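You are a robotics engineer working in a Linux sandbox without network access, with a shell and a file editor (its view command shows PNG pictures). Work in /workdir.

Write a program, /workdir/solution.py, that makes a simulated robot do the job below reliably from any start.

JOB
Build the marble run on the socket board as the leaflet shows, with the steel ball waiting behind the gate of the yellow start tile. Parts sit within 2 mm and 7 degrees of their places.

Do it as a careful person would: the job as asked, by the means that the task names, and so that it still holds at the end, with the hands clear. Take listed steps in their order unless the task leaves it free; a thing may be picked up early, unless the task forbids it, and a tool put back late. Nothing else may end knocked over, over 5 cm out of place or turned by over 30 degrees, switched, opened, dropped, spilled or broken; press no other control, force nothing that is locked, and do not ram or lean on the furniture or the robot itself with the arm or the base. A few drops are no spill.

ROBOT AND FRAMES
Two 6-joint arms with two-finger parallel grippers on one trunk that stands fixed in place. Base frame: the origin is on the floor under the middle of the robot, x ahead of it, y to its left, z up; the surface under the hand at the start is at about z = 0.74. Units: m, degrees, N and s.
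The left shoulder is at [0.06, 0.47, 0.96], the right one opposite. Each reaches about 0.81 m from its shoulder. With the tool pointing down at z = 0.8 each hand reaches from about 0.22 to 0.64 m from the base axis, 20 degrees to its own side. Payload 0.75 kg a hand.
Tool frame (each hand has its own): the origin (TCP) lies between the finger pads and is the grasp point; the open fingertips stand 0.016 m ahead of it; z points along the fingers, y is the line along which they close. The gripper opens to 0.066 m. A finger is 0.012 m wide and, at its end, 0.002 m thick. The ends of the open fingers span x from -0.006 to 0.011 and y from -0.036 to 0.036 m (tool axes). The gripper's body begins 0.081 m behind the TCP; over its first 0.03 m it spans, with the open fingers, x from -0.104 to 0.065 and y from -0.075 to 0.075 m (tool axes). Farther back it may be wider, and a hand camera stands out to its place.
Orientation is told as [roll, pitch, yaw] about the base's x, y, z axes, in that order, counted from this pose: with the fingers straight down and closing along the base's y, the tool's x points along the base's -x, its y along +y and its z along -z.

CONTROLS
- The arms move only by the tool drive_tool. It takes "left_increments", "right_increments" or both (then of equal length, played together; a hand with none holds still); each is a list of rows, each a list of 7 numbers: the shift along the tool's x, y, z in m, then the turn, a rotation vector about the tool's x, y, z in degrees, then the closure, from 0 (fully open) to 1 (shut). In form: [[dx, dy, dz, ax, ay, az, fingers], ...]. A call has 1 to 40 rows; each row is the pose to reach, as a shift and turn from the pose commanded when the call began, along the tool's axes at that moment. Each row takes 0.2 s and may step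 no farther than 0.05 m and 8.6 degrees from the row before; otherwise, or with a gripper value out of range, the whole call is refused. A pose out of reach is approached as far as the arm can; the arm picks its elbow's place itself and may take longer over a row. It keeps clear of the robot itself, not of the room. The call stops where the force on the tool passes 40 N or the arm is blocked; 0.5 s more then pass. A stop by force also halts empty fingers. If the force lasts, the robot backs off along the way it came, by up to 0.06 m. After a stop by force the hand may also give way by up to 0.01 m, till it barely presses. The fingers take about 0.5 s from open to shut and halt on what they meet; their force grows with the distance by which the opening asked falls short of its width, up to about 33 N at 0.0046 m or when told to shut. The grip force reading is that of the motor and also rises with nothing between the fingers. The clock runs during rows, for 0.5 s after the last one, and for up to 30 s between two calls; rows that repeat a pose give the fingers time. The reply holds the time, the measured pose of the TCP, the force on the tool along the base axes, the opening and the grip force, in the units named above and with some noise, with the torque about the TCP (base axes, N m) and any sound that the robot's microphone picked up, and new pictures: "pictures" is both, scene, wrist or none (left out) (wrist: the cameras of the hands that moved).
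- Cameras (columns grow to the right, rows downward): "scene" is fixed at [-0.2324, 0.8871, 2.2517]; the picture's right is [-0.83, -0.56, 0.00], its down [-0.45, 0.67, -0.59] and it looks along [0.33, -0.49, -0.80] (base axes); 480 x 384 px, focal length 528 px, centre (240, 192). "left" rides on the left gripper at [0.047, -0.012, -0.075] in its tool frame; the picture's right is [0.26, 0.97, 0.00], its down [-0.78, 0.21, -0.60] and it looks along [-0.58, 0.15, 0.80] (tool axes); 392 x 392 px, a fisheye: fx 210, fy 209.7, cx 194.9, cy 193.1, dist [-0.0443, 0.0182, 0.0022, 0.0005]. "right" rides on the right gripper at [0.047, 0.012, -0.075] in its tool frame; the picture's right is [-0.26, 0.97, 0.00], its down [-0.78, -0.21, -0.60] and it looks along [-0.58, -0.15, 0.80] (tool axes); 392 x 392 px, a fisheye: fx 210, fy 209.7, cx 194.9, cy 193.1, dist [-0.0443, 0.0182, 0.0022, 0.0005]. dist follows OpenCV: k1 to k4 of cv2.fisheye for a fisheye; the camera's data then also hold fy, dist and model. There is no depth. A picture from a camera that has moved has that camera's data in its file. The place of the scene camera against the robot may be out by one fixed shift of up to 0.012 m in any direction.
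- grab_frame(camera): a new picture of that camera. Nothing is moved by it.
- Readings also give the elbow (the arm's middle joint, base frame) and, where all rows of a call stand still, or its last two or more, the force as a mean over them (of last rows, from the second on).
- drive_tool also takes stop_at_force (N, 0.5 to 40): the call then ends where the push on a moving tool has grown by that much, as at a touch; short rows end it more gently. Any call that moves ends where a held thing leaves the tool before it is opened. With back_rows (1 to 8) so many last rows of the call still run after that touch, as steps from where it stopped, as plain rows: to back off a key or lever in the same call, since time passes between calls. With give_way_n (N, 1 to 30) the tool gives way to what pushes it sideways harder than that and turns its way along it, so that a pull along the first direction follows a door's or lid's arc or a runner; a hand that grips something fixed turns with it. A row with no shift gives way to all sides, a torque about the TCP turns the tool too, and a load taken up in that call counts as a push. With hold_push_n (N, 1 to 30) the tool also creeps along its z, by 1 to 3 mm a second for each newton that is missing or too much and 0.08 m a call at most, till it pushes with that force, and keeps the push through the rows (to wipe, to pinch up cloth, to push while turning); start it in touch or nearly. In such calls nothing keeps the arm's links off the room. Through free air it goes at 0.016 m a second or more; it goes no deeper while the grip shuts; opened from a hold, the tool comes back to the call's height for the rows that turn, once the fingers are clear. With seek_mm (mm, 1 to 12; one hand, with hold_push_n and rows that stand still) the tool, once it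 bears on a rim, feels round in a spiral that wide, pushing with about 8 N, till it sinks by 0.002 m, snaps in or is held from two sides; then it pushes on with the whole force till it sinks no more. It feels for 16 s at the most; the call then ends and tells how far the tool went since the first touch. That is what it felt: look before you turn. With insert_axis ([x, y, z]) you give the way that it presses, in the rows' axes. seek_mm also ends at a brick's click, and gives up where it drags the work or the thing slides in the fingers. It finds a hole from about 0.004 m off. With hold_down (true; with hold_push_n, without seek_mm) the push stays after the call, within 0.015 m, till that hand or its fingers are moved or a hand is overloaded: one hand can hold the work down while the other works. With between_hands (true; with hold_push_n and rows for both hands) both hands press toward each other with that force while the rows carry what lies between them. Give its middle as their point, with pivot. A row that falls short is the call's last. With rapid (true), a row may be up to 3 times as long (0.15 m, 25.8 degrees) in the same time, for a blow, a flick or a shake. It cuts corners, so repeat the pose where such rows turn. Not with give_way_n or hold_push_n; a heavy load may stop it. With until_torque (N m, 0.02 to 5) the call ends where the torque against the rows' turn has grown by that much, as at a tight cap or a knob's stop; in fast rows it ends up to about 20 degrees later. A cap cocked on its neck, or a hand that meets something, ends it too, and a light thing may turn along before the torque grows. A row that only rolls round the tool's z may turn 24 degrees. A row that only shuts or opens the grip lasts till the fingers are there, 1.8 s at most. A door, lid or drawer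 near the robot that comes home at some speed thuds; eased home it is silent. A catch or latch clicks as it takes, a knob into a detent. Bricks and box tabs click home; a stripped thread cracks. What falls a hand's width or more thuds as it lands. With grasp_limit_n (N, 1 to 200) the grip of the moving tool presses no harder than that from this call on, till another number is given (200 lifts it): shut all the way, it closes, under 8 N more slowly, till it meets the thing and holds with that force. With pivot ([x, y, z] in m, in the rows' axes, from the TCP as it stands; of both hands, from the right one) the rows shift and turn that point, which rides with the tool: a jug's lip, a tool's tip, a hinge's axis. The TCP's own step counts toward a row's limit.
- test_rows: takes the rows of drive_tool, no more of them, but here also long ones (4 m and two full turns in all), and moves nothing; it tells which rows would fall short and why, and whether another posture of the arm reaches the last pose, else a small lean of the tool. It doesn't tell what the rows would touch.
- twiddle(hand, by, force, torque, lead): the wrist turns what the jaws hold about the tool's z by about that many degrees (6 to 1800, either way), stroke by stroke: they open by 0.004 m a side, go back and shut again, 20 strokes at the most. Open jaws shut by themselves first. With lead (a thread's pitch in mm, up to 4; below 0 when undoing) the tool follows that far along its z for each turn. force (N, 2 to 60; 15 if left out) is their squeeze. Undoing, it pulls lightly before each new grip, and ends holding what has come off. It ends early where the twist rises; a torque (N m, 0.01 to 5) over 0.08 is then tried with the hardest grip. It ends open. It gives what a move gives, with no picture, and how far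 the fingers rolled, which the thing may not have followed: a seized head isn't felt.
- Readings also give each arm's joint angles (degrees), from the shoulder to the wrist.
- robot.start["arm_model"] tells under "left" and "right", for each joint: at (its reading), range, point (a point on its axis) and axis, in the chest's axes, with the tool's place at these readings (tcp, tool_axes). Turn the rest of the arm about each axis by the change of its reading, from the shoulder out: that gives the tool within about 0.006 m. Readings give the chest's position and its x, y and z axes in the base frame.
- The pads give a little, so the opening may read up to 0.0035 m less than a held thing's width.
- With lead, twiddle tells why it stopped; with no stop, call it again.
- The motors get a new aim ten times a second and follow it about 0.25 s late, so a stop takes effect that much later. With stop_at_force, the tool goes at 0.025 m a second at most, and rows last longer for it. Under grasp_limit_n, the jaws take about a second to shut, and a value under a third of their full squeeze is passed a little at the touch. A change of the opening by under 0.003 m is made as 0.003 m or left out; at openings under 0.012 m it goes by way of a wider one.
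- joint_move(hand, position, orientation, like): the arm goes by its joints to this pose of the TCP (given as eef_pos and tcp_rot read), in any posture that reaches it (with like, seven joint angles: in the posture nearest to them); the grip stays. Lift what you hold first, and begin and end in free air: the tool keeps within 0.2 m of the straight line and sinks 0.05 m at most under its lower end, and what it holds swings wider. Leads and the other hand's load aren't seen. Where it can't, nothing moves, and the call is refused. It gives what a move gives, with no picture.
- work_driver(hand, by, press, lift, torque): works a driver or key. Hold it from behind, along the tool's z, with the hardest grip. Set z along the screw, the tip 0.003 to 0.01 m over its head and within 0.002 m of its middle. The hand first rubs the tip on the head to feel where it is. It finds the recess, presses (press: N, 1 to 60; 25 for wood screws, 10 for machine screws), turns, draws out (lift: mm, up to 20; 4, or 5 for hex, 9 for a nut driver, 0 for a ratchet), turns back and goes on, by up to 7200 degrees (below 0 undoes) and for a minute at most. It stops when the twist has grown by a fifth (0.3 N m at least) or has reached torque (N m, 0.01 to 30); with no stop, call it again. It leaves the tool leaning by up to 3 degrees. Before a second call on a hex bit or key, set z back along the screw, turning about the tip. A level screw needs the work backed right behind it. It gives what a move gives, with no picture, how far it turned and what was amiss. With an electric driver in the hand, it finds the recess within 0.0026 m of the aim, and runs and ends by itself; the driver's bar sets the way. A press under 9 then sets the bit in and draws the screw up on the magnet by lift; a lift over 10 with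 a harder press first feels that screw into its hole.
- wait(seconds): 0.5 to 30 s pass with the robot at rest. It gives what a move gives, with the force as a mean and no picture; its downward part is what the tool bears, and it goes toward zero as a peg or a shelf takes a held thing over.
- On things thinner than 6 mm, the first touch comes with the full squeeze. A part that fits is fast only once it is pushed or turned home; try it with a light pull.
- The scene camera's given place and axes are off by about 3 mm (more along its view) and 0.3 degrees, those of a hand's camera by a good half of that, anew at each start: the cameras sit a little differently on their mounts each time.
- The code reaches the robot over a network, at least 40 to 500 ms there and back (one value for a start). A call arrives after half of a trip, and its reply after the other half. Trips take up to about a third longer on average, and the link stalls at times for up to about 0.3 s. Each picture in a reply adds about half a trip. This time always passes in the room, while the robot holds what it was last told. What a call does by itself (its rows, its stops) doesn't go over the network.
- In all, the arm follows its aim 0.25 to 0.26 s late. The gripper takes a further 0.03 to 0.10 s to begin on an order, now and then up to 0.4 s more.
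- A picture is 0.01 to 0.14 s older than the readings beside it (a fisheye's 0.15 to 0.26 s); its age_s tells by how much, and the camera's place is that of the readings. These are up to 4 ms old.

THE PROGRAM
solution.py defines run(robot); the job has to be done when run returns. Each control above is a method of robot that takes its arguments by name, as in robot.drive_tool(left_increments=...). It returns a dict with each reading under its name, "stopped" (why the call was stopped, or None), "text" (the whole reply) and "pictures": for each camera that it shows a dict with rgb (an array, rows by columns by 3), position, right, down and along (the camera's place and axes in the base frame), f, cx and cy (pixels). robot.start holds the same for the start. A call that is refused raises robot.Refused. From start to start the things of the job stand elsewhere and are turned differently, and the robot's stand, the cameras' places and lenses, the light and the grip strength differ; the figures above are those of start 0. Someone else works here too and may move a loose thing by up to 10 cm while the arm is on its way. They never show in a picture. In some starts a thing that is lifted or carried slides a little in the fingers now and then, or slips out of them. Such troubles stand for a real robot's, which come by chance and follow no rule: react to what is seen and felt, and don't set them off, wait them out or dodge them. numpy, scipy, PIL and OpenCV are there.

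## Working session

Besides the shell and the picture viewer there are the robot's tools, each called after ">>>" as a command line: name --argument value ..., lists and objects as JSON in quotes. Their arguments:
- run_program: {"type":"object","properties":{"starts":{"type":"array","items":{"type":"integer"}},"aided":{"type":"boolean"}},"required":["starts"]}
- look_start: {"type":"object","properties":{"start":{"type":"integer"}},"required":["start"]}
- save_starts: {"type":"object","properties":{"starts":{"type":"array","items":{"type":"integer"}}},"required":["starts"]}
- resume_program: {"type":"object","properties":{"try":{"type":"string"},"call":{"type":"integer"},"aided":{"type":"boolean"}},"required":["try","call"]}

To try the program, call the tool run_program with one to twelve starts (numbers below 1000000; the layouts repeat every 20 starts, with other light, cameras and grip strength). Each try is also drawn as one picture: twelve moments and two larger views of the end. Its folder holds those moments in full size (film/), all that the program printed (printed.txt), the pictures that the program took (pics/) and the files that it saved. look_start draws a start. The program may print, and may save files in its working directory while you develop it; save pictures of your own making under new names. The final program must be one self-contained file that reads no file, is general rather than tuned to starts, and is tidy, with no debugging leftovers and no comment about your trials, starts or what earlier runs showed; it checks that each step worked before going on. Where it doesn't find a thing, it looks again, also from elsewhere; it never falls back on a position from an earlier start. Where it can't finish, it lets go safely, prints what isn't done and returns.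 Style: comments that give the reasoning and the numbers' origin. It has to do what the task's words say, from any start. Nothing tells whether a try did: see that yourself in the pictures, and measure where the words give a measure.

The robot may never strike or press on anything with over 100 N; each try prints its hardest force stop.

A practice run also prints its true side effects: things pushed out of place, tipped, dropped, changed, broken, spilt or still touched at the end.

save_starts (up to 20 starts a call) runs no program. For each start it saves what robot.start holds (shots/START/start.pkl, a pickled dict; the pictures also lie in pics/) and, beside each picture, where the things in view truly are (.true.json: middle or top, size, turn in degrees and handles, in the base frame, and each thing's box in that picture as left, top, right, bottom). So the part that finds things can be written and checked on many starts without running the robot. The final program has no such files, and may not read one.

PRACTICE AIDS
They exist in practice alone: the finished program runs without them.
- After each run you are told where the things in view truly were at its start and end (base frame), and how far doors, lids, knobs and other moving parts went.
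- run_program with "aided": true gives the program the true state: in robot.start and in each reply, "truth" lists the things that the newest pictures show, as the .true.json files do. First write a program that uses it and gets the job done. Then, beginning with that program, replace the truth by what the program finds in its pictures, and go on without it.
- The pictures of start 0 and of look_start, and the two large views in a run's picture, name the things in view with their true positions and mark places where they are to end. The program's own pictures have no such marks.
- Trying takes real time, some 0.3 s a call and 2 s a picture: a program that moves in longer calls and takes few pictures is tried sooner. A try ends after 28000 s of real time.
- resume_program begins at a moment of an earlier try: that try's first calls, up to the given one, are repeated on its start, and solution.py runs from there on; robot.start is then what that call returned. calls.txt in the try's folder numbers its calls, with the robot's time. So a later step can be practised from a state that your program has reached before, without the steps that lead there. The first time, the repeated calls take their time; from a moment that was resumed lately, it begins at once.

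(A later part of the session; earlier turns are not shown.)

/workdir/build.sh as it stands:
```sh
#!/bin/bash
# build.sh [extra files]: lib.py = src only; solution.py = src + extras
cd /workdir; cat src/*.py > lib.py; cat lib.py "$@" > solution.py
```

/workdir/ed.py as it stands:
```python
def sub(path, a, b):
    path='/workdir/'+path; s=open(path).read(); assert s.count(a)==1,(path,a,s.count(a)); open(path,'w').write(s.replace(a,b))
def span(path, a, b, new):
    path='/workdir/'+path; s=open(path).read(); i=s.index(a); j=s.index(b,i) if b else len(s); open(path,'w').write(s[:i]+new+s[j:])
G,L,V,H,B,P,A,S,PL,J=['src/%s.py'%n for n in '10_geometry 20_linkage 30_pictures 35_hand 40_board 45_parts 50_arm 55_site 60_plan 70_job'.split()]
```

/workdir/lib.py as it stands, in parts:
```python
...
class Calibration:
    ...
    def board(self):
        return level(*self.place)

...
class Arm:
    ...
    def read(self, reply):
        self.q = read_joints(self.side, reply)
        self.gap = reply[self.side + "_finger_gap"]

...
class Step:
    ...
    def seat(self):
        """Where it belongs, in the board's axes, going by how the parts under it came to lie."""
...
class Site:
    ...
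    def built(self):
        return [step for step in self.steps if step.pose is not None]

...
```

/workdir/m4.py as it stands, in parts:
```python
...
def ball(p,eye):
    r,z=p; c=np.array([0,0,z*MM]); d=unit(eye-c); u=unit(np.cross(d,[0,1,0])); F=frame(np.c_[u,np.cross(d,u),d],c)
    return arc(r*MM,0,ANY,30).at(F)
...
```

```bash
cd /workdir && cat src/50_arm.py src/55_site.py
```

```text
# --------------------------------------------------------------------------
# Moving an arm
# --------------------------------------------------------------------------

def resting(side, q):
    """The command at which the joints rest at q; they sag in proportion to their load."""
    return q - np.array([0, 0.18, 0.075, 0.6, 0.6, 0]) * DEG * weight_torques(side, q)


def stiction(side, q):
    """How far beyond that a command must lead for a joint to move (command less reading, going both ways)."""
    return np.array([0.18, 0.38 + 0.095 * weight_torques(side, q)[1], 0.47, 0.33, 0.28, 0.35]) * DEG


def bearing(side, position):
    offset = np.asarray(position)[:2] - shoulder(side)[:2]
    return np.arctan2(offset[1], offset[0])


class Arm:
    """One arm, moved in true poses and with its joints' friction allowed for."""

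    def __init__(self, robot, side, calibration):
        self.robot, self.side, self.calibration = robot, side, calibration
        self.mount = nominal_mount(side)
        self.closure = 0.0
        self.picture = robot.start["pictures"].get(side)
        self.read(robot.start)
        self.command = read_pose(side, robot.start)   # rows count from it

    @property
    def linkage(self):
        return self.calibration.linkage[self.side]

    @property
    def tool(self):
        return self.linkage.tool(self.q)

    def read(self, reply):
        self.q = read_joints(self.side, reply)
        self.gap = reply[self.side + "_finger_gap"]

    def can_reach(self, pose, spare=0.0):
        return joint_room(self.linkage.solve(pose)).min() >= spare

    def strain(self, poses):
        """A cost for each of many poses that grows toward the joints' limits; infinite close to them."""
        usual = self.linkage.bend(np.array([0, 45, 70, 0, 50, 0]) * DEG)
        room = joint_room(joints_for(self.side, poses) - usual)
        return np.where(room.min(1) > 3 * DEG, 2 * (ramp(room, 15 * DEG, 0) ** 2).sum(1), np.inf)

    def swing(self, q):
        """Go by joint_move, which also sets the command anew; only for free air."""
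        self.command = chain(self.side, resting(self.side, q))[0]
        angles = Rotation.from_matrix((self.command @ DOWN)[:3, :3]).as_euler("xyz", degrees=True)
        try:
            self.robot.joint_move(hand=self.side, position=self.command[:3, 3].tolist(), orientation=angles.tolist())
        except self.robot.Refused as refusal:
            raise Trouble(f"the {self.side} arm refused a move: {refusal}") from refusal
        # It returns as the arm arrives, and a picture is up to 0.26 s old.
        self.read(self.robot.wait(seconds=0.5))

    def play(self, commands):
        """Send joint commands, one a row; steps that are too long for a row are split."""
        poses, last = [], self.command
        for q in commands:
            pose = chain(self.side, q)[0]
            step = to_step(inv(last) @ pose)
            parts = 1 + int(max(norm(step[:3]) / 0.049, norm(step[3:]) / (8.5 * DEG)))
            poses += [between(last, pose, (k + 1) / parts) for k in range(parts)]
            last = pose
        for first in range(0, len(poses), 40):
            batch = poses[first:first + 40]
            steps = [to_step(inv(self.command) @ pose) for pose in batch]
            rows = [np.r_[step[:3], step[3:] / DEG, self.closure].tolist() for step in steps]
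            reply = self.robot.drive_tool(**{self.side + "_increments": rows})
            self.read(reply)
            self.command = batch[-1]
            if reply["stopped"] or "out of reach" in reply["text"]:
                self.swing(self.q)
                raise Trouble(f"the {self.side} arm was stopped: {reply['stopped'] or 'out of reach'}")

    def follow(self, path):
        """Go through joint readings, one a row, each joint's command leading it by its friction."""
        commands, lead, last = [], np.zeros(6), self.q
        for q in path:
            lead = np.clip(lead + (q - last) / (0.15 * DEG), -1, 1)
            commands.append(resting(self.side, q) + lead * stiction(self.side, q))
            last = q
        self.play(commands + [commands[-1], resting(self.side, last)])

    def straight(self, start, end, speed):
        step = to_step(inv(start) @ end)
        rows = 1 + int(max(norm(step[:3]) / (0.2 * speed), norm(step[3:]) / (7 * DEG)))
        return [self.linkage.solve(between(start, end, (k + 1) / rows)) for k in range(rows)]

    def move(self, *poses, speed=0.15):
        """Go in straight lines through true poses."""
        self.follow([q for a, b in zip((self.tool,) + poses, poses) for q in self.straight(a, b, speed)])

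    def sweep(self, start, end, speed=0.2):
        """The way between two poses by the joints, at a height that changes evenly."""
        q0, q1 = self.linkage.solve(start), self.linkage.solve(end)
        rows = 1 + int(max(norm((end - start)[:3, 3]) / (0.2 * speed), np.abs(q1 - q0).max() / (7 * DEG)))
        path = []
        for share in np.arange(1, rows + 1) / rows:
            q = q0 + share * (q1 - q0)
            pose = self.linkage.tool(q)
            pose[2, 3] = start[2, 3] + share * (end[2, 3] - start[2, 3])
            lifted = self.linkage.solve(pose)
            path.append(lifted if joint_room(lifted).min() > -3 * DEG else q)
        return path

    def lever(self, point):
        """How a point that rides with the tool shifts and turns with each joint."""
        _, points, axes = chain(self.side, self.q + self.linkage.bend(self.q))
        return np.r_[np.cross(axes, point - points).T, axes.T]

    @staticmethod
    def best_nudge(effects, miss):
        """The step of all joints but the shoulder that leaves the least miss, though each joint that moves adds scatter."""
        scatter = np.array([0.08, 0.2, 0.12, 0.18, 0.16]) * DEG
        long = 1.5 * DEG   # longer steps are shunned: they gain little where two joints nearly do the same
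        options = []
        for used in list(itertools.product((0, 1), repeat=5))[1:]:
            rows = effects * used
            step = np.linalg.solve(rows.T @ rows + np.eye(5) / long ** 2, rows.T @ miss)
            options.append((norm(rows @ step - miss) ** 2 + norm(step / long) ** 2 + norm(rows * scatter) ** 2 / 2, step))
        return np.insert(min(options, key=lambda option: option[0])[1], 1, 0.0)

    def line_up(self, held, goal, within, above, tries=14):
        """Bring what rides on the tool (held) to where lowering the shoulder alone takes it to the goal.

        The joints move in jerks of about 0.2 degrees.  That is 2 mm from the shoulder
        but 0.6 mm from the wrist, so the wrist is nudged till a jerk lands well.  This is
        done so far above the goal that nothing is touched; within is in the goal's axes.
        """
        heading = turn("z", -np.arctan2(goal[1, 0], goal[0, 0]))[:3, :3]
        weights = np.delete(np.kron(np.eye(2), heading) / within[:, None], 2, 0)
        for number in range(tries):
            now = self.tool @ held
            lever = self.lever(now[:3, 3])
            miss = np.r_[(goal - now)[:3, 3], to_step(goal @ inv(now))[3:]]
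            high = -miss[2]
            # Whatever changes the height will be made up for by the shoulder.
            levelled = weights @ (np.eye(6) - np.outer(lever[:, 1] / lever[2, 1], np.eye(6)[2]))
            miss, others = levelled @ miss, levelled @ np.delete(lever, 1, 1)
            if norm(miss) < 1.35 + 0.05 * number:
                return True
            step = self.best_nudge(others, miss)
            # Any joint may go a jerk farther than it is meant to.
            lowest = high + lever[2] @ step - norm(lever[2] * (step != 0)) * 0.25 * DEG
            if min(high, lowest) < above - 2.5 * MM:
                self.lower(min(high, lowest) - above)
                continue
            stick = stiction(self.side, self.q)
            far = np.abs(step) > 0.3 * DEG
            rest = resting(self.side, self.q + np.where(far, step, 0))
            push = np.where(far, stick, np.maximum(np.abs(step) / 0.22, 1.3 * stick)) * np.sign(step)
            self.play([rest + push] * (2 if far.any() else 1) + [rest])
        return False

    def lower(self, depth, speed=0.02):
        """Lower the hand by the shoulder alone, so that the other joints stay as they were lined up."""
        angle = -depth / self.lever(self.tool[:3, 3])[2, 1]
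        rows = 1 + int(abs(depth) / (0.2 * speed))
        self.follow([self.q + np.eye(6)[1] * angle * (k + 1) / rows for k in range(rows)])

    def set_gap(self, gap):
        """Open or shut the fingers while the arm rests."""
        self.closure = float(np.clip(1 - gap / FULL_GAP, 0, 1))
        self.play([resting(self.side, self.q)] * 2)

    def shot(self):
        """The latest picture, with the camera's pose as now calibrated."""
        shot = Shot(self.picture, self.tool @ self.mount)
        mask_hand(shot, self.tool, self.gap)
        return shot

    def look(self):
        self.picture = self.robot.grab_frame(camera=self.side)["pictures"][self.side]
        return self.shot()


# --------------------------------------------------------------------------
# The run as the leaflet shows it, and what is known to stand where
# --------------------------------------------------------------------------

TRAY_Z = TABLE_Z + 4 * MM

# The corners of the board in the ball's order: risers, tile, and the tile's turn that points its pockets along the run.
TOWERS = ((4, START, 60), (3, BEND, 180), (1, BEND, 120), (0, CATCH, -60))


class Step:
    """One part of the run: its kind, and the earlier steps that it rests on."""

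    def __init__(self, name, kind, rests_on=(), nominal=None):
        self.name, self.kind, self.rests_on, self.nominal = name, kind, rests_on, nominal
        self.pose = None   # in the board's axes, once it has been seen in its place
        self.tries = 0     # parts that have been brought to its seat
        self.given_up = False

    def seat(self):
        """Where it belongs, in the board's axes, going by how the parts under it came to lie."""
        under = [step.pose for step in self.rests_on]
        if self.kind is BALL:
            return under[0] @ shift(-8.5 * MM, 0, 15.5 * MM)
        if isinstance(self.kind, Rail):
            # The rods' ends lie on the pockets' floors, 4.6 mm up and 26.7 mm from each tile's middle.
            ends = []
            for step, other in zip(self.rests_on, under[::-1]):
                pockets = [carry(step.pose @ turn("z", port * DEG), (26.7 * MM, 0, 4.6 * MM)) for port in step.kind.ports]
                ends.append(min(pockets, key=lambda pocket: norm(pocket - other[:3, 3])))
            x, y, z = ends[1] - ends[0]
            return level(*np.mean(ends, 0), np.arctan2(y, x)) @ turn("y", -np.arctan2(z, np.hypot(x, y)))
        if not under:
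            return self.nominal
        # Each socket has some play; aiming halfway back to the true line keeps a tower from drifting.
        return between(self.nominal, shift(z=STOREY) @ RISER.turned_like(under[0], self.nominal), 0.5)


def leaflet_steps(board):
    """Risers, tiles, rails, ball; within each the far ones first, so that the hand need not reach over them."""
    def remoteness(step):
        spot = carry(board, np.mean([s.nominal[:3, 3] for s in step.rests_on], 0) if step.nominal is None
                     else step.nominal[:3, 3])
        return -round(min(norm((spot - shoulder(side))[:2]) for side in SIDE), 3)

    risers, tiles = [], []
    for number, (corner, (count, kind, yaw)) in enumerate(zip(CORNERS, TOWERS), 1):
        under = ()
        for storey in range(count):
            risers.append(Step(f"riser {storey + 1} of tower {number}", RISER, under, level(*corner[:2], storey * STOREY)))
            under = (risers[-1],)
        tiles.append(Step(f"the {kind.name} of tower {number}", kind, under, level(*corner[:2], count * STOREY, yaw * DEG)))
    rails = [Step(f"the rail from tower {k + 1} to {k + 2}", kind, tiles[k:k + 2])
             for k, kind in enumerate((SHORT_RAIL, LONG_RAIL, SHORT_RAIL))]
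    ball = Step("the ball behind the gate", BALL, tiles[:1])
    return [step for group in (risers, tiles, rails) for step in sorted(group, key=remoteness)] + [ball]


class Part:
    """A part that is not built in."""

    def __init__(self, kind, pose):
        self.kind, self.pose = kind, pose
        self.held = self.taken_at = None   # in the fingers: its pose in the tool's axes, and where the tool took it


class Site:
    """The board, the run on it so far, and the loose parts."""

    def __init__(self, board):
        self.board = board
        self.steps = leaflet_steps(board)
        self.loose = []
        self.lost = []   # parts that were loose before a trouble and have not been seen again

    def built(self):
        return [step for step in self.steps if step.pose is not None]

    def next_step(self):
        """The first step that is neither built nor given up, and has something to rest on."""
        return next((step for step in self.steps if step.pose is None and not step.given_up
                     and all(under.pose is not None for under in step.rests_on)), None)

    def carried_by(self, step):
        return [other for other in self.built() if step in other.rests_on]

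    def is_covered(self, step):
        """Whether a part rests on a step, in its place or askew."""
        seat = self.board @ step.seat()
        lying = [part for part in self.loose if apart(part.pose, seat) < (part.kind.size + 30) * MM]
        return bool(self.carried_by(step) or isinstance(step.kind, Disc) and lying)

    def solids(self, but=None):
        """Everything but the board, less one part or step."""
        things = [(part.kind, part.pose) for part in self.loose if part is not but]
        things += [(step.kind, self.board @ step.pose) for step in self.built() if step is not but]
        return [solid for kind, pose in things for solid in kind.solids(pose)]

    def is_clear(self, points, beside, above, but=None, floor=TABLE_Z, leaflet=True):
        """For each set of points (sets, points, 3): whether all keep their distance from everything."""
        sockets = carry(self.board, SOCKETS)
        x, y, z = np.moveaxis(points, -1, 0)
        z = z - above
        # The leaflet is about as wide as 0.5 m, stands 4 cm or more behind the board and leans back by 17 degrees.
        wall = sockets[:, 0].max() + BOARD_MARGIN + 0.04 + 0.3 * (z - TABLE_Z) if leaflet else np.inf
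        ahead, aside = x - self.board[0, 3], y - self.board[1, 3]
        clear = (z > floor) & ((x < wall) | (np.abs(aside) > 0.26))
        # The basket, 0.09 m high, begins just beyond the far right corner of the tiles' tray.
        clear &= (z > TABLE_Z + 0.09) | (aside > beside - 0.45) | (ahead < 0.04 - beside)
        for middle, radius, _, high in [Solid(p[:2], BOARD_MARGIN, TABLE_Z, p[2]) for p in sockets] + self.solids(but):
            clear &= (z > high) | ((x - middle[0]) ** 2 + (y - middle[1]) ** 2 > (radius + beside) ** 2)
        return clear.all(1)

    def hand_is_clear(self, tools, gap, but=None, floor=TABLE_Z):
        """The fingertips may just touch what they stand over; the farther from them, the more room is kept."""
        points = hand_points(gap)
        room = ramp(PINCH[2, 3] - points[:, 2], 0, 60 * MM)
        return self.is_clear(carry(tools, points), (3 + 7 * room) * MM, (-0.7 + 9 * room) * MM, but, floor)

    def track_board(self, shot, near=(0, 0, 0)):
        """Fit the board and its towers' tops to a picture, truest at a point of the board's axes.

        This follows the board as it gets nudged, and takes out what the calibration has left.
        """
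        tops = [step for step in self.built() if isinstance(step.kind, Disc)
                and not any(isinstance(other.kind, Disc) for other in self.carried_by(step))]
        anchor = shift(*near)
        edges = joined([SOCKET_EDGES] + [step.kind.edges(eye_of(shot, self.board @ step.pose)).at(step.pose) for step in tops])
        edges = edges.at(inv(anchor))
        guess = self.board @ anchor
        fit = fit_edges(shot.behind(self.solids()), level(*guess[:3, 3], yaw_of(guess)),
                        edges[norm(edges.points, axis=1) < 0.17], slack(3, 0.7, 0.15, 0.7), (6, 4, 3, 2, 1.5))
        if fit.shown >= 20:
            if not fit.holds(0.55):
                raise Trouble("the board is not where it was")
            self.board = fit.pose @ inv(anchor)
        return fit

    def track_tile(self, shot, step, *slacks):
        """Note how a built tile has shifted and turned in its tower's play; False if the picture doesn't tell."""
        fit = locate(shot.behind(self.solids(but=step)), step.kind, self.board @ step.pose, *slacks)
        if not fit.holds(0.82, 33):
            return False
        moved = inv(self.board @ step.pose) @ fit.pose
        step.pose = step.pose @ level(*moved[:2, 3], 0, yaw_of(moved))
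        return True

    def track_seat(self, shot, step):
        """A step's seat as a picture shows it."""
        self.track_board(shot, step.seat()[:3, 3])
        for under in step.rests_on:
            if isinstance(under.kind, Tile):
                self.track_tile(shot, under, slack(0.15, 0.1, 0.1, 0.5), slack(1, 0.1, 0.1, 2.5))
        return self.board @ step.seat()

    def is_over_board(self, pose):
        return norm(carry(self.board, SOCKETS)[:, :2] - pose[:2, 3], axis=1).min() < BOARD_MARGIN

    def scan(self, shot, kinds, fallen=False):
        """Add the loose parts of these kinds that a picture shows, as they are laid out or also as they lie fallen."""
        for kind, height in [(kind, height) for kind in kinds for height in kind.sought_at[:None if fallen else 1]]:
            if self.missing(kind) > 0:
                # The real ones are nearly always first among what looks like them.
                for guess in itertools.islice(spot(shot.behind(self.solids()), kind, TABLE_Z + height), self.missing(kind) + 5):
                    pose = self.identify(shot, kind, guess) if self.missing(kind) > 0 else None
                    if pose is not None:
                        self.loose.append(Part(kind, pose))
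                        self.lost = [part for part in self.lost
                                     if part.kind is not kind or self.missing(kind) > 0 and apart(part.pose, pose) > 0.02]

    def identify(self, shot, kind, guess):
        """The pose of a part that isn't known yet, near a guess; None if there is no such part."""
        on_board = shot.along_sight(guess, BOARD_Z - PEG / 2 + kind.stands)
        if self.is_over_board(on_board):
            guess = on_board
        if any(norm(guess[:2, 3] - solid.middle) < solid.radius + 9 * MM for solid in self.solids()):
            return None
        yaw = 60 if isinstance(kind, Disc) else 2
        for loose in slack(3, 3, 1.5, yaw), slack(4, 6, 10, yaw):
            fit = locate(shot.behind(self.solids()), kind, guess, loose)
            # On the tray, half of the long rail is much like a short one, and a rail's plate like the ball.
            distinct = stands_out(shot, kind, fit.pose) > kind.distinct[guess is on_board]
            if distinct and fit.holds(kind.sure, (kind.sure - 0.1) * kind.edge_count):
                # Taken to lie too high, it costs a second look; too low, the hand would run into it.
                return shot.along_sight(fit.pose, max(fit.pose[2, 3], guess[2, 3] - 2 * MM))
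        return None

    def missing(self, kind):
        """How many more parts of a kind the run needs than are known."""
        needed = sum(step.kind is kind and step.pose is None and not step.given_up for step in self.steps)
        return needed - sum(part.kind is kind for part in self.loose)
```

```bash
cd /workdir && cat src/60_plan.py; cat dev.py
```

```text
# --------------------------------------------------------------------------
# Choosing a part, an arm and a grip
# --------------------------------------------------------------------------

HOVER = 22 * MM      # the hand looks from this far over where it grips
RELAY_COST = 5.0     # as bad as holding a part with the tool tilted by 40 degrees, twice

# One carry: goal is where the part is to lie, and final tells its seat from a place in between.
Leg = namedtuple("Leg", "cost part arm grip goal final")


class Planner:
    """Neither arm reaches everything, so a part may have to be put down for the other arm, or for another grip."""

    def __init__(self, site, arms):
        self.site, self.arms = site, arms

    def costs(self, arm, kind, pose, but=None):
        """The cost of each of a kind's grips on a part at this pose."""
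        tools = pose @ kind.grips
        cost = np.maximum(arm.strain(tools), arm.strain(shift(z=HOVER) @ tools)) + kind.awkwardness / 2
        able = np.isfinite(cost)
        if able.any():
            # A rail on the table is so low that the fingertips have to feel for the table.
            floor = min(pose[2, 3] - kind.stands, TRAY_Z) - 1.5 * MM
            # What seems sunk into the board is seen too low.
            sunk = max(0, self.site.board[2, 3] + kind.stands - kind.sinks - pose[2, 3]) * self.site.is_over_board(pose)
            cost[able] += np.where(self.site.hand_is_clear(shift(z=sunk) @ tools[able], kind.opening, but, floor), 0, np.inf)
        return cost

    def view(self, kind, pose, tried=()):
        """An arm and a pose of its open tool from which a part is seen well, unlike those tried.

        It is over one of the part's grips, leaning back toward the arm where the reach ends.
        """
        options = []
        for arm, lean in itertools.product(self.arms, range(0, 41, 8)):
            spot = level(*pose[:3, 3], bearing(arm.side, pose[:3, 3]))
            tools = spot @ turn("y", -lean * DEG) @ shift(z=HOVER + lean * MM / 4) @ inv(spot) @ pose @ kind.grips
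            costs = arm.strain(tools) + kind.awkwardness / 2 + (lean / 20) ** 2
            for view in tried:
                costs = costs + 20 * ramp(angle_between(view, tools), 30 * DEG, 0)
            able = np.flatnonzero(np.isfinite(costs))
            able = able[self.site.hand_is_clear(tools[able], FULL_GAP)]
            options += [(costs[k], arm, tools[k]) for k in able]
        if not options:
            raise Trouble(f"no arm can look at the {kind.name}")
        return min(options, key=lambda option: option[0])[1:]

    def grip_in_place(self, step):
        """The arm and the grip that suit a built part best."""
        pose = self.site.board @ step.pose
        costs = np.array([self.costs(arm, step.kind, pose, step) for arm in self.arms])
        arm, grip = np.unravel_index(np.argmin(costs), costs.shape)
        if not np.isfinite(costs.min()):
            raise Trouble(f"no arm can get at {step.name}")
        return self.arms[arm], step.kind.grips[grip]

    def relay_places(self, kind, but):
        """Free places on the table in front of the board; for the ball, which would roll away there, free sockets."""
        site = self.site
        if kind is BALL:
            spots = carry(site.board, SOCKETS - (0, 0, PEG))
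        else:
            toward_robot = -np.sign(site.board[0, 1])
            spots = carry(site.board, [(x, toward_robot * (ROW + BOARD_MARGIN + 0.055), -BOARD_HEIGHT)
                                       for x in (-0.08, 0, 0.08)])
        size = kind.size * MM + 15 * MM
        for x, y, z in spots:
            if all(norm((x, y) - solid.middle) > solid.radius + size for solid in site.solids(but)):
                for yaw in np.arange(0, 360, 30) * DEG:
                    place = level(x, y, z + kind.stands, yaw)
                    if kind is BALL or site.is_clear(carry(place, kind.hull)[None], 5 * MM, 0, but, floor=-np.inf)[0]:
                        yield place

    def best_leg(self, parts, seat):
        """The cheapest first carry that brings one of the parts toward a seat."""
        kind = parts[0].kind
        but = parts[0] if len(parts) == 1 else None
        goals, extras = zip(*[(seat @ way, extra) for way, extra in kind.seatings()])
        # At the seat, where half a millimetre counts, an awkward posture weighs twice.
        at_goal = {arm: 2 * np.array([self.costs(arm, kind, shift(z=kind.drop) @ goal, but) + extra
                                      for goal, extra in zip(goals, extras)]) for arm in self.arms}
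        # A small cost for turning the hand keeps the choice from wavering between two looks.
        at_part = {(part, arm): self.costs(arm, kind, part.pose, part) + 0.3 * angle_between(arm.tool, part.pose @ kind.grips)
                   for part in parts for arm in self.arms}

        def legs(places, at_place, final, onward=0.0):
            for (part, arm), first in at_part.items():
                total = first + at_place[arm] + onward
                place, grip = np.unravel_index(np.argmin(total), total.shape)
                yield Leg(total[place, grip], part, arm, kind.grips[grip], places[place], final)

        options = list(legs(goals, at_goal, True))
        places = list(self.relay_places(kind, but)) if min(leg.cost for leg in options) > RELAY_COST else []
        if places:
            lying = {arm: np.array([self.costs(arm, kind, place, but) for place in places]) for arm in self.arms}
            onward = np.min([(lying[arm] + at_goal[arm].min(0)).min(1) for arm in self.arms], 0)
            if kind is BALL:
                # It is let go a little over the socket, and how it is turned there doesn't matter.
                lying = {arm: np.array([self.costs(arm, kind, shift(z=PEG) @ place, but) for place in places])
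                         for arm in self.arms}
            options += legs(places, lying, False, RELAY_COST + onward[:, None])
        best = min(options, key=lambda leg: leg.cost)
        if not np.isfinite(best.cost):
            raise Trouble(f"no arm can take the {kind.name} to its place")
        return best




# ---- development harness
import pickle, time, traceback, base64, zlib
LOG=[]; SHOTS=[]; TAG=['','']; EV=[]; ROB=[None]; RESUME=[None]; ONLY=['']; LOOPS=[0]
class Done(Exception): pass
ARMED=[]; DROP={}
np.set_printoptions(precision=1,suppress=True,linewidth=200)
def st(M): s=to_step(M); return np.r_[s[:3]/MM,s[3:]/DEG]
class Logged:
    def __init__(s,r): s.r=r; s.start=r.start; s.Refused=r.Refused; s.clock=0; s.n=0
    def __getattr__(s,name):
        def f(**k):
            cut=False
            if name=='drive_tool' and ARMED:
                (key,rows),=k.items(); share,closure=ARMED.pop(); i=int(share*(len(rows)-1)); cut=True
                k={key:[r[:6]+[closure if j>=i else r[6]] for j,r in enumerate((rows+rows[-1:]*3)[:i+3][:40])]}
            o=getattr(s.r,name)(**k); s.n+=1
            if cut: o['stopped']='test drop at %s'%o[key[:-11]+'_eef_pos']
            s.n+=0; s.clock=o.get('clock',s.clock)
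            LOG.append((s.n,name,tuple(TAG),k,{a:b for a,b in o.items() if a not in('pictures',) and (a!='text' or o.get('stopped'))}))
            return o
        return f
def ev(what,**k): EV.append(dict(what=what,n=ROB[0].n,clock=ROB[0].clock,step=TAG[0],phase=TAG[1],shot=len(SHOTS)-1,**k))
_look=Arm.look
def look(self):
    shot=_look(self); p=self.picture
    SHOTS.append(dict(n=self.robot.n,tag=tuple(TAG),side=self.side,q=self.q.copy(),gap=self.gap,tool=self.tool,mount=self.mount,
        pic={k:v for k,v in p.items() if k!='rgb'},png=cv2.imencode('.png',np.asarray(p['rgb']))[1].tobytes()))
    return shot
Arm.look=look
_locate=locate
def locate(shot,kind,guess,*a,**k):
    f=_locate(shot,kind,guess,*a,**k); ev('locate',kind=kind.name,guess=guess,args=a,kw=k,fit=tuple(f),blocks=[tuple(b) for b in shot.blocks]); return f
def _wrap(cls,name,phase=False,rec=None):
    g=getattr(cls,name)
    def f(*a,**k):
        old=TAG[1]
        if phase: TAG[1]=name
        if name=='carry' and ONLY[0] and not any(p in a[1].name for p in ONLY[0].split('|')): raise Done()
        if name=='carry': TAG[0]=a[1].name; ev('state',**_full(a[0]))
        if name=='straighten': TAG[0]='str'+a[1].name[-1]
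        if name=='inspect' and TAG[0][:3]=='str': TAG[0]='final'
        if name=='recover': TAG[0]='recover%d'%ROB[0].n
        n0=ROB[0].n
        try:
            r=g(*a,**k)
            if rec: ev(name,n0=n0,**rec(r,*a,**k))
            return r
        except Trouble as t:
            if not hasattr(t,'seen'): t.seen=1; ev('trouble',text=str(t))
            raise
        finally: TAG[1]=old
    setattr(cls,name,f)
def _state(s): return dict(board=s.board.copy(),built={x.name:x.pose for x in s.built()},loose=[(p.kind.name,p.pose.copy()) for p in s.loose])
def _full(b): return dict(_state(b.site),faults={s:l.faults for s,l in b.calibration.linkage.items()},place=b.calibration.place,
    mounts={a.side:a.mount for a in b.arms},closure={a.side:a.closure for a in b.arms},busy=[a.side for a in b.busy],tries={x.name:x.tries for x in b.site.steps})
_wrap(Builder,'carry')
_carry=Builder.carry
def carry_again(b,step):
    _carry(b,step)
    if step.pose is not None and LOOPS[0]>0:
        LOOPS[0]-=1; b.site.loose.append(Part(step.kind,b.site.board@step.pose)); step.pose=None
Builder.carry=carry_again
_travel=Builder.travel
def travel(b,arm,goal):
    todo=[v for k,v in DROP.items() if k in TAG[0] and v]
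    if b.load and todo and TAG[1] in('insert','put_down'):
        share=todo[0].pop(0)
        if share is not None: ARMED.append((share,max(0,1-(b.load.kind.width+12*MM)/FULL_GAP)))
    _travel(b,arm,goal)
Builder.travel=travel
SPOIL=[]
_let_go=Builder.let_go
def let_go(b,arm):
    if TAG[1]=='insert' and SPOIL:
        d=SPOIL.pop(0); arm.move(shift(z=6*MM)@arm.tool,speed=0.03); arm.move(shift(*np.array(d)*MM)@shift(z=-3*MM)@arm.tool,speed=0.03)
    _let_go(b,arm)
Builder.let_go=let_go
for _n in ('calibrate','put_down','recover','insert','examine','free_hands','find_board','inspect','straighten'): _wrap(Builder,_n,True)
_wrap(Builder,'find',True)
_wrap(Site,'scan',True,lambda r,s,shot,kinds,**k:_state(s))
_wrap(Site,'track_seat',True,lambda r,s,shot,step:dict(seat=r))
_wrap(Site,'track_tile',False,lambda r,s,shot,step,*a:dict(ok=r,name=step.name,twist=yaw_of(inv(step.nominal)@step.pose)/DEG))
_wrap(Builder,'approach',True,lambda r,*a:dict(cost=r.cost,side=r.arm.side,grip=r.grip,goal=r.goal,final=r.final,pose=r.part.pose))
_wrap(Builder,'pick',True,lambda r,b,leg:dict(held=leg.part.held,grip=leg.grip,gap=leg.arm.gap))
_wrap(Builder,'range_ball',False,lambda r,b,arm,shot,ball:dict(pose=ball.pose))
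def _miss(r,b,arm,step):
    if r is None: return dict(ok=False,miss=np.full(6,np.nan),name=step.name)
    r=r.pose
    return dict(ok=step.pose is not None,name=step.name,miss=st(inv(step.kind.turned_like(b.site.board@step.seat(),r))@r))
_wrap(Builder,'check',True,_miss)
_wrap(Site,'track_board',rec=lambda r,s,shot,near=None,**k:dict(fit=tuple(r),near=near,**_state(s)))
_wrap(Arm,'line_up',rec=lambda r,arm,held,goal,*a,**k:dict(ok=r,miss=st(inv(goal)@arm.tool@held)))
_wrap(Arm,'lower',rec=lambda r,arm,d,**k:dict(depth=d,tool=arm.tool))
_wrap(Arm,'set_gap',rec=lambda r,arm,g:dict(asked=g,gap=arm.gap,tool=arm.tool))
_wrap(Builder,'finish',rec=lambda r,b:_state(b.site) if b.site else {})
_prepare=Builder.prepare
def prepare(b):
    if RESUME[0] is None: return _prepare(b)
    R=pickle.loads(zlib.decompress(base64.b64decode(RESUME[0]))); kinds={k.name:k for k in KINDS}; N=np.array
    b.calibration.linkage={s:Linkage(s,N(f)) for s,f in R['faults'].items()}; b.calibration.place=N(R['place'])
    b.site=Site(b.calibration.board); b.site.board=N(R['board']); b.planner=Planner(b.site,b.arms)
    for x in b.site.steps:
        if x.name in R['built']: x.pose=N(R['built'][x.name])
        x.tries=R['tries'].get(x.name,int(x.name in R['built']))
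    b.site.loose=[Part(kinds[n],N(p)) for n,p in R['loose']]; b.busy=[a for a in b.arms if a.side in R['busy']]
    ROB[0].n=R['n']
    for a in b.arms: a.mount=N(R['mounts'][a.side]); a.closure=R['closure'][a.side]; a.swing(a.q)
Builder.prepare=prepare
_run=run
def run(robot):
    ROB[0]=Logged(robot)
    try: _run(ROB[0])
    except Done: pass
    except Exception: traceback.print_exc()
    finally:
        pickle.dump(dict(log=LOG,shots=SHOTS,ev=EV),open('log.pkl','wb')); print('clock %.0f calls %d shots %d'%(ROB[0].clock,ROB[0].n,len(SHOTS)))
```

```bash
cd /workdir && cat src/70_job.py
```

```text
# --------------------------------------------------------------------------
# The job
# --------------------------------------------------------------------------

SAFE_Z = TABLE_Z + 0.15   # a TCP at this height keeps the hand and its load over the finished run
PARKING = {"left": (0.31, 0.59, 0.96), "right": (0.34, -0.41, 0.96)}   # clear of the other arm and of the view of the run
MOST_CARRIES = 70         # the 16 parts take up to about 26, counting those to places in between


class Builder:
    def __init__(self, robot):
        self.calibration = Calibration()
        self.arms = [Arm(robot, side, self.calibration) for side in ("right", "left")]
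        self.busy = list(self.arms)   # the arms that are not parked
        self.site = self.planner = None
        self.load = None              # the part in the fingers

    # Getting about

    def rise(self, arm):
        """Go straight up out of the work."""
        if arm.tool[2, 3] < SAFE_Z - 0.01:
            arm.move(shift(z=SAFE_Z - arm.tool[2, 3]) @ arm.tool)

    def park(self, arm):
        self.rise(arm)
        spot = PARKING[arm.side]
        arm.swing(arm.linkage.solve(tool_pose(spot, bearing(arm.side, spot))))
        self.busy.remove(arm)

    def engage(self, arm):
        """Only one arm is over the table at a time."""
        for other in list(self.busy):
            if other is not arm:
                self.park(other)
        self.busy = [arm]

    def travel(self, arm, goal):
        """Go to a pose near the work, as low as is safe, since a part that slips from a low hand stays upright."""
        self.engage(arm)
        points, load = hand_points(max(arm.gap, (1 - arm.closure) * FULL_GAP)), self.load
        if load:
            points = np.r_[points, carry(load.held, load.kind.hull)]
        # A ball that slips rolls on with the hand's speed.
        start, speed = arm.tool, 0.25 if not load else 0.06 if load.kind is BALL else 0.15
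        for height in np.arange(min(start[2, 3], goal[2, 3]), SAFE_Z + 0.05, 0.01):
            up, over = (shift(z=max(0, height - pose[2, 3])) @ pose for pose in (start, goal))
            path = arm.sweep(up, over, speed)
            tools = np.array([arm.linkage.tool(q) for q in path])
            # On the way the joints trail their commands by up to a centimetre.
            if self.site.is_clear(carry(tools, points), 15 * MM, 11 * MM, load, TRAY_Z, leaflet=False).all():
                break
        rising = arm.straight(start, up, 0.1) if up[2, 3] > start[2, 3] else []
        sinking = arm.straight(over, goal, 0.1) if over[2, 3] > goal[2, 3] else []
        arm.follow(rising + rising[-1:] + path + path[-1:] + sinking)

    @staticmethod
    def reachable_view(arm, spot, twist, tilt, roll=0.0):
        """A tool pose at the spot, twisted from the arm's bearing; drawn back or righted as the arm needs, or None."""
        heading = bearing(arm.side, spot)
        changes = sorted(itertools.product(range(25), range(9)), key=lambda change: change[0] + 2 * change[1])
        for back, righted in changes:
            position = spot - 0.01 * back * np.array([np.cos(heading), np.sin(heading), 0])
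            pose = tool_pose(position, heading + twist, tilt - 5 * DEG * righted, roll)
            if arm.can_reach(pose, 2 * DEG):
                return pose
        return None

    # Finding things

    def find_board(self, arm, built=()):
        """Find the board from high up, trying several poses."""
        self.engage(arm)
        self.rise(arm)
        s = SIDE[arm.side]
        for x, y, z, tilt in ((0.42, 0.08, 0.96, 22), (0.36, 0.1, 1.0, 10), (0.46, 0.2, 0.98, 25), (0.38, -0.02, 1.0, 30)):
            arm.swing(arm.linkage.solve(tool_pose((x, s * y, z), -s * 15 * DEG, tilt * DEG)))
            fit = search_board(arm.look(), built)
            if fit:
                return fit
        raise Trouble("the socket board was not found")

    def calibrate(self, arm):
        """Look at the board from postures like those of the work, the first of them well above it."""
        fit = self.find_board(arm)
        mount = find_mount(arm.side, [arm.picture, arm.robot.start["pictures"][arm.side]], arm.gap)
        fit = fit._replace(pose=arm.tool @ mount @ inv(arm.tool @ arm.mount) @ fit.pose)
        arm.mount = mount
        s, missed = SIDE[arm.side], 0
        self.note_board(arm, fit)
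        middle = self.calibration.board[:3, 3]
        for forward, out, up, twist, tilt, roll in (
                (0.0, 0.08, 0.12, 20, 15, 0), (-0.01, 0.12, 0.06, -50, 0, 0), (-0.02, 0.1, 0.05, 90, 0, 0),
                (0.0, 0.03, 0.05, 0, 33, 0), (0.03, 0.09, 0.04, 30, 15, -15), (-0.14, 0.22, 0.07, 0, 15, 0)):
            pose = self.reachable_view(arm, middle + (forward, s * out, up), s * twist * DEG, tilt * DEG, s * roll * DEG)
            if pose is None:
                continue
            arm.follow(arm.sweep(arm.tool, pose))
            fit = fit_edges(arm.look(), self.calibration.board, SOCKET_EDGES, slack(10, 10, 3, 3), (10, 7, 5, 3, 2, 1.5))
            if fit.holds(0.8, 60):
                self.note_board(arm, fit)
            elif (missed := missed + 1) > 1:
                raise Trouble("the board is not where it was")

    def note_board(self, arm, fit):
        self.calibration.add(arm.side, arm.q, fit)
        # Six errors of one standard deviation each come to 2.5.
        if self.calibration.worst_miss() > 15:
            raise Trouble("the board has moved between two pictures")

    def survey_views(self, step):
        """Yield pictures from high up: three of the tray of a step's part, then of all the table, the likeliest places first.

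        The fingers leave a band of about 0.12 by 0.25 m free in each.  The trays stand 0.33 m to each side of the board.
        """
        site = self.site
        tray = [site.board[:2, 3] + (x, 0.33 if step.kind is RISER else -0.33) for x in (-0.13, 0.05, -0.05)]
        likely = [part.pose[:2, 3] for part in site.lost if part.kind is step.kind]
        likely += [(site.board @ step.seat())[:2, 3]] * (step.tries > 0)
        table = itertools.product(np.arange(0.29, 0.6, 0.1), np.arange(-0.5, 0.51, 0.2))
        for x, y in tray + likely[-3:] + sorted(table, key=lambda spot: norm(np.array(likely or tray) - spot, axis=1).min()):
            arm, spot = self.arms[int(y > 0)], np.array([x, y, BOARD_Z + 0.15])
            view = self.reachable_view(arm, spot, -bearing(arm.side, spot), 10 * DEG)
            if view is not None and site.hand_is_clear(view[None], FULL_GAP)[0]:
                self.engage(arm)
                self.rise(arm)
                arm.closure = 0.0
                arm.follow(arm.sweep(arm.tool, view))
                yield arm.look()
        # What doesn't show from high up may yet show from close by.
        for part in [part for part in site.lost if part.kind is step.kind]:
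            yield self.close_in(part.kind, part.pose, []).look()

    def close_in(self, kind, pose, views):
        """Bring a camera close to a part, to another view than those listed; returns the arm."""
        arm, view = self.planner.view(kind, pose, views)
        views.append(view)
        arm.closure = 0.0
        self.travel(arm, view)
        return arm

    def find(self, step):
        """The loose parts for a step.  All that lies on their tray is noted, so that the fingers keep off it."""
        site, kind = self.site, step.kind
        if site.missing(kind) > 0:
            neighbours = [other for other in KINDS if (other is RISER) == (kind is RISER)]
            for number, shot in enumerate(self.survey_views(step)):
                site.scan(shot, neighbours, fallen=number > 2)
                if all(site.missing(other) <= 0 for other in (neighbours if number < 2 else [kind])):
                    break
        parts = [part for part in site.loose if part.kind is kind]
        if not parts:
            raise NotFound(f"no {kind.name} was found")
        # One that lies on the board or close by would be in the way.
        return [part for part in parts if apart(part.pose, site.board) < 0.19] or parts

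    def sight(self, shot, part):
        """A loose part's pose, close to where it was last seen."""
        lean, yaw = (2, 10) if isinstance(part.kind, Disc) else (0.5, 3)
        fit = locate(shot.behind(self.site.solids(part)), part.kind, part.pose, slack(3, 1.5, lean, yaw), slack(5, 5, 10, 2 * yaw))
        if not fit.holds(part.kind.likely):
            raise Trouble(f"the {part.kind.name} is no longer where it was seen")
        return fit.pose if part.kind.leans(fit.pose) else level(*fit.pose[:3, 3], yaw_of(fit.pose))

    def range_ball(self, arm, shot, ball):
        """The ball is too small to tell its height by its size; a second line of sight tells it to about 1 mm."""
        hover = arm.tool
        views = [hover @ shift(-15 * MM, side * 26 * MM) for side in (-1, 1)]
        views = [view for view in views if arm.can_reach(view) and self.site.hand_is_clear(view[None], arm.gap, ball)[0]]
        if views:
            arm.move(views[0])
            second = arm.look()
            seen = self.sight(second, ball)
            height = min(np.arange(TABLE_Z + 4 * MM, TABLE_Z + 35 * MM, 0.25 * MM),
                         key=lambda z: apart(shot.along_sight(ball.pose, z), second.along_sight(seen, z)))
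            # If that about agrees with where it was thought to lie, the two are equally good.
            agrees = abs(height - ball.pose[2, 3]) < 4 * MM
            ball.pose = shot.along_sight(ball.pose, (height + ball.pose[2, 3]) / 2 if agrees else height)
            arm.move(hover)

    def sight_load(self, arm, shot, fresh=False):
        """See how the part sits in the fingers now."""
        part = self.load
        if not part.kind.fills(arm.gap):
            raise Trouble(f"the {part.kind.name} has slipped out")
        # The ball mirrors the black fingers, and can't slide far without falling.
        if part.kind is not BALL:
            fit = locate_held(shot, part.kind, arm.tool, part.held, fresh)
            if not fit.holds(part.kind.likely - 0.1):
                raise Trouble(f"the {part.kind.name} is not seen in the fingers")
            part.held = inv(arm.tool) @ fit.pose
        part.pose = arm.tool @ part.held

    # Carrying one part

    def approach(self, parts, step):
        """Hover over a part as last seen from there, and return the plan for it."""
        looked = None
        for _ in range(5):
            leg = self.planner.best_leg(parts, self.site.board @ step.seat())
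            part, arm, kind = leg.part, leg.arm, leg.part.kind
            hover = shift(z=HOVER) @ part.pose @ leg.grip
            if looked is arm and apart(hover, arm.tool) < 12 * MM and angle_between(hover, arm.tool) < 12 * DEG:
                return leg
            arm.closure = 1 - kind.opening / FULL_GAP
            self.travel(arm, hover)
            shot, expected = arm.look(), part.pose
            part.pose = self.sight(shot, part)
            if kind is BALL:
                self.range_ball(arm, shot, part)
            # A fit stays a little toward the height that it sets out from.
            parts, looked = [part], arm if abs((part.pose - expected)[2, 3]) < 5 * MM else None
        raise Trouble(f"the {kind.name} does not stay put")

    @staticmethod
    def straddle(arm, kind, grip):
        """Bring the open fingers down beside a part."""
        # Just over the part the fingers are centred, so that neither comes down on it.
        entry = drawn_back(grip, 11 * MM)
        arm.move(entry, speed=0.06)
        if np.abs(to_step(inv(entry @ PINCH) @ arm.tool @ PINCH)[:2]).max() > 1.3 * MM:
            arm.line_up(PINCH, entry @ PINCH, slack(0.8, 1, 3, 3), -1 * MM, tries=5)
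        arm.move(grip, speed=0.04)
        # A finger that meets the part well before the other shoves it, and rolls a rail over.
        if abs((inv(grip @ PINCH) @ arm.tool @ PINCH)[1, 3]) > 1.0 * MM:
            arm.line_up(PINCH, grip @ PINCH, slack(0.55, 1, 3, 3) * (4, 1, 1, 1, 1, 1), 0, tries=4)
        for _ in range(2):
            high = (arm.tool @ PINCH - grip @ PINCH)[2, 3]
            if abs(high) > 1.0 * MM:
                arm.lower(high)
        if (arm.tool @ PINCH - grip @ PINCH)[2, 3] > 4 * MM:
            raise Trouble(f"the fingers do not get down beside the {kind.name}")

    def pick(self, leg):
        """Take the part and lift it."""
        part, arm, kind = leg.part, leg.arm, leg.part.kind
        self.straddle(arm, kind, part.pose @ leg.grip)
        part.held, part.taken_at = inv(arm.tool) @ part.pose, arm.tool
        arm.set_gap(0)
        if not kind.fills(arm.gap):
            raise Trouble(f"the fingers missed the {kind.name}")
        self.load = part
        arm.move(shift(z=HOVER) @ arm.tool, speed=0.06)
        self.sight_load(arm, arm.look(), fresh=True)

    def put_down(self, leg):
        """Leave the part at a place in between; there a millimetre more or less doesn't matter."""
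        part, arm = leg.part, leg.arm
        self.travel(arm, shift(z=HOVER) @ leg.goal @ inv(part.held))
        self.sight_load(arm, arm.look())
        arm.move(shift(z=2.5 * MM) @ leg.goal @ inv(part.held), speed=0.04)
        arm.lower((arm.tool @ part.held - leg.goal)[2, 3] - 0.5 * MM)
        part.pose = level(*(arm.tool @ part.held)[:2, 3], leg.goal[2, 3], yaw_of(arm.tool @ part.held))
        self.let_go(arm)

    def insert(self, leg, step):
        """Line the part up over its seat and let it drop in.

        Pushed down in the fingers, a part goes in only if it is right to half a millimetre, and
        may shove the loose board; let go just over its seat, it finds its way from 2 mm off.
        """
        part, arm, kind, site = leg.part, leg.arm, leg.part.kind, self.site
        way = inv(site.board @ step.seat()) @ leg.goal
        above = kind.guided + kind.width / 2 * np.sin(lean_of(way)) - kind.drop + 3.5 * MM
        step.tries += 1
        self.travel(arm, shift(z=HOVER) @ leg.goal @ inv(part.held))
        for attempt in range(9):
            shot = arm.look()
            self.sight_load(arm, shot)
            goal = shift(z=kind.drop) @ site.track_seat(shot.behind(kind.solids(part.pose)), step) @ way
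            miss = to_step(inv(goal) @ part.pose)
            high = (part.pose - goal)[2, 3]
            if high < kind.within[2] and norm(np.delete(miss / kind.within, 2)) < 2 + 0.3 * attempt:
                self.let_go(arm)
                return
            if high > 10 * MM or norm(miss[:2]) > 4 * MM or norm(miss[3:]) > 6 * DEG:
                if high < above:
                    arm.lower(high - above)
                arm.move(shift(z=above) @ goal @ inv(part.held), speed=0.05)
            arm.line_up(part.held, goal, kind.within, above)
            arm.lower((arm.tool @ part.held - goal)[2, 3])
        raise Trouble(f"the {kind.name} does not line up with its seat")

    def let_go(self, arm):
        arm.set_gap(self.load.kind.opening)
        self.load = None
        arm.move(drawn_back(arm.tool, HOVER), speed=0.05)

    def check(self, arm, step):
        """Look at a step's seat, and count the step as built if its part sits there; returns the part's fit, if it is seen."""
        site, kind = self.site, step.kind
        shot = arm.look()
        step.pose = None
        seat = site.track_seat(shot.behind(kind.solids(site.board @ step.seat())), step)
        fit = locate(shot.behind(site.solids()), kind, seat, kind.play, slack(4, 4, 10, 60 if isinstance(kind, Disc) else 4))
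        seat = kind.turned_like(seat, fit.pose)
        miss = to_step(inv(seat) @ fit.pose)
        # At an empty seat about 40 % of the edges match by chance, and more where the fit is free to roam.
        if fit.holds(0.6) and kind.sits(miss):
            step.pose = inv(site.board) @ seat @ level(miss[0], miss[1], 0, miss[5])
        elif not fit.holds(kind.likely + 0.07, 0.45 * kind.edge_count):
            return None
        elif miss[2] < -6 * MM and isinstance(kind, Disc):   # the riser under it
            return None
        return fit

    def carry(self, step):
        """Take a part to a step's seat, or on its way there."""
        leg = self.approach(self.find(step), step)
        self.pick(leg)
        if not leg.final:
            self.put_down(leg)
            return
        self.insert(leg, step)
        self.site.loose.remove(leg.part)
        self.check(leg.arm, step)
        if step.pose is None:
            self.examine(step, [leg.arm.tool])

    # Putting things right

    def examine(self, step, views=()):
        """Check a step from close by, and from up to three sides before giving it up."""
        views, askew = list(views), []
        while len(views) < 3:
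            fit = self.check(self.close_in(step.kind, self.site.board @ step.seat(), views), step)
            if step.pose is not None:
                return
            askew += [fit] if fit else []
        if askew:
            print(f"{step.name}: it lies askew")
            self.site.loose.append(Part(step.kind, max(askew, key=lambda fit: 2 * fit.matched - fit.shown).pose))

    def straighten(self, step):
        """Look at a tile, and turn it back if a rail has twisted it; each socket of its tower has 4 degrees of play."""
        site, kind = self.site, step.kind
        arm, grip = self.planner.grip_in_place(step)
        arm.closure = 1 - kind.opening / FULL_GAP
        for attempt in range(4):
            self.travel(arm, shift(z=HOVER) @ site.board @ step.pose @ grip)
            shot = arm.look()
            site.track_board(shot, step.pose[:3, 3])
            seen = site.track_tile(shot, step, slack(1, 0.3, 0.3, 5))
            twist = yaw_of(inv(step.nominal) @ step.pose)
            if not seen or abs(twist) < (4.5 + 0.5 * attempt) * DEG:
                return
            if attempt < 3:
                tile = site.board @ step.pose
                self.straddle(arm, kind, tile @ grip)
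                arm.set_gap(0)
                arm.move(tile @ turn("z", -twist) @ inv(tile) @ arm.tool, speed=0.02)
                arm.set_gap(kind.opening)
                arm.move(shift(z=HOVER) @ arm.tool, speed=0.05)
                step.pose = step.pose @ turn("z", -twist)
        print(f"{step.name}: it stays twisted by {twist / DEG:.0f} degrees")

    def inspect(self):
        """Check each part that has none on it, from the top down, and the seat that a part was last brought to."""
        for step in reversed(self.site.steps):
            if step.tries and all(under.pose is not None for under in step.rests_on) and not self.site.is_covered(step):
                self.examine(step)

    def free_hands(self):
        """Put what is still held back where it was taken, open the fingers and get clear."""
        for arm in self.busy:
            if self.load and self.load.kind.fills(arm.gap):
                try:
                    arm.move(shift(z=HOVER / 2) @ arm.tool, speed=0.05)
                    self.travel(arm, shift(z=HOVER) @ self.load.taken_at)
                    arm.move(shift(z=2 * MM) @ self.load.taken_at, speed=0.03)
                except Trouble as trouble:
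                    print(f"Putting the {self.load.kind.name} back: {trouble}")
            if self.load:
                self.load.pose, self.load = self.load.taken_at @ self.load.held, None
            arm.set_gap(min(FULL_GAP, arm.gap + 10 * MM))
            self.rise(arm)

    def recover(self):
        """Whatever went wrong, anything may have moved: find the board, check the run, and forget the loose parts."""
        site = self.site
        self.free_hands()
        site.lost, site.loose = site.lost + site.loose, []
        board = self.find_board(self.busy[0], [(step.kind, step.pose) for step in site.built()]).pose
        site.board = level(*board[:2, 3], self.calibration.board[2, 3], yaw_of(board))
        site.track_board(self.busy[0].shot())
        self.inspect()

    # The whole job

    def prepare(self):
        self.calibration.reset()
        for arm in self.arms:
            self.calibrate(arm)
        self.site = Site(self.calibration.board)
        self.planner = Planner(self.site, self.arms)

    def build(self):
        troubles, troubled = Counter(), False
        for _ in range(MOST_CARRIES):
            try:
                if self.site is None:
                    self.prepare()
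                elif troubled:
                    self.recover()
                troubled = False
                if self.site.next_step():
                    self.carry(self.site.next_step())
                if not self.site.next_step():
                    for step in self.site.steps:
                        if isinstance(step.kind, Tile):
                            self.straighten(step)
                    self.inspect()
                if not self.site.next_step():
                    return
            except Trouble as trouble:
                print(f"Trouble: {trouble}")
                troubled = True
                step = self.site and self.site.next_step()
                troubles[str(trouble), step] += 1
                if troubles[str(trouble), step] == trouble.repeats:
                    if step is None:
                        return
                    step.given_up = True

    def finish(self):
        """Leave the hands empty and clear of the table, and tell what is missing."""
        try:
            self.free_hands()
            for arm in list(self.busy):
                self.park(arm)
        except Trouble as trouble:
            print(f"The hands may not be clear: {trouble}")
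        if self.site is None:
            print("Not done: nothing is built")
        elif unbuilt := [step.name for step in self.site.steps if step.pose is None]:
            print("Not done: " + "; ".join(unbuilt))


def run(robot):
    builder = Builder(robot)
    try:
        builder.build()
    finally:
        builder.finish()
```

```bash
cd /workdir && cp -r src old/src_032 && python3 - <<'EOF'
from ed import *
s=open(G).read()
doc='''"""Build the marble run on the socket board, with the steel ball behind the start tile's gate.

The arms' readings are some millimetres and degrees out, and the parts fit to about
one millimetre.  So the work is steered by the hand cameras:

1. Each arm looks at the board's sockets from several postures, which tells its faults.
2. Each part is found on its tray, looked at from close by, and taken.
3. The part in the fingers and its seat are fitted in one and the same picture, so that
   the camera's own error drops out.  The part is lined up and let go just over its seat.
4. The seat is looked at again, and only then does the step count as done.
5. After any trouble the board and the run are checked, and the loose parts sought anew.

The order is risers, tiles, rails, ball.  At the end the tiles' turn and the whole run
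are checked once more.
"""

'''
open(G,'w').write(doc+s)
sub(J,'''                    for step in self.site.steps:
                        if isinstance(step.kind, Tile):''','''                    for step in self.site.built():
                        if isinstance(step.kind, Tile):''')
sub(J,'''        """Yield pictures from high up: three of the tray of a step's part, then of all the table, the likeliest places first.

        The fingers leave a band of about 0.12 by 0.25 m free in each.  The trays stand 0.33 m to each side of the board.
        """''','''        """Yield pictures in which to seek a step's part: three of its tray, then of all the table, the likeliest places first.

        From high up the fingers leave a band of about 0.12 by 0.25 m free in each.  The trays stand 0.33 m to
        each side of the board.
        """''')
EOF
./build.sh dev.py && python3 -c "import ast;ast.parse(open('solution.py').read())" && python3 -m pyflakes lib.py 2>&1 | head; awk '{ if (length($0)>130) print FILENAME": "FNR": "length($0) }' src/*.py
```

```text
python3.13: No module named pyflakes
src/70_job.py: 161: 131
```

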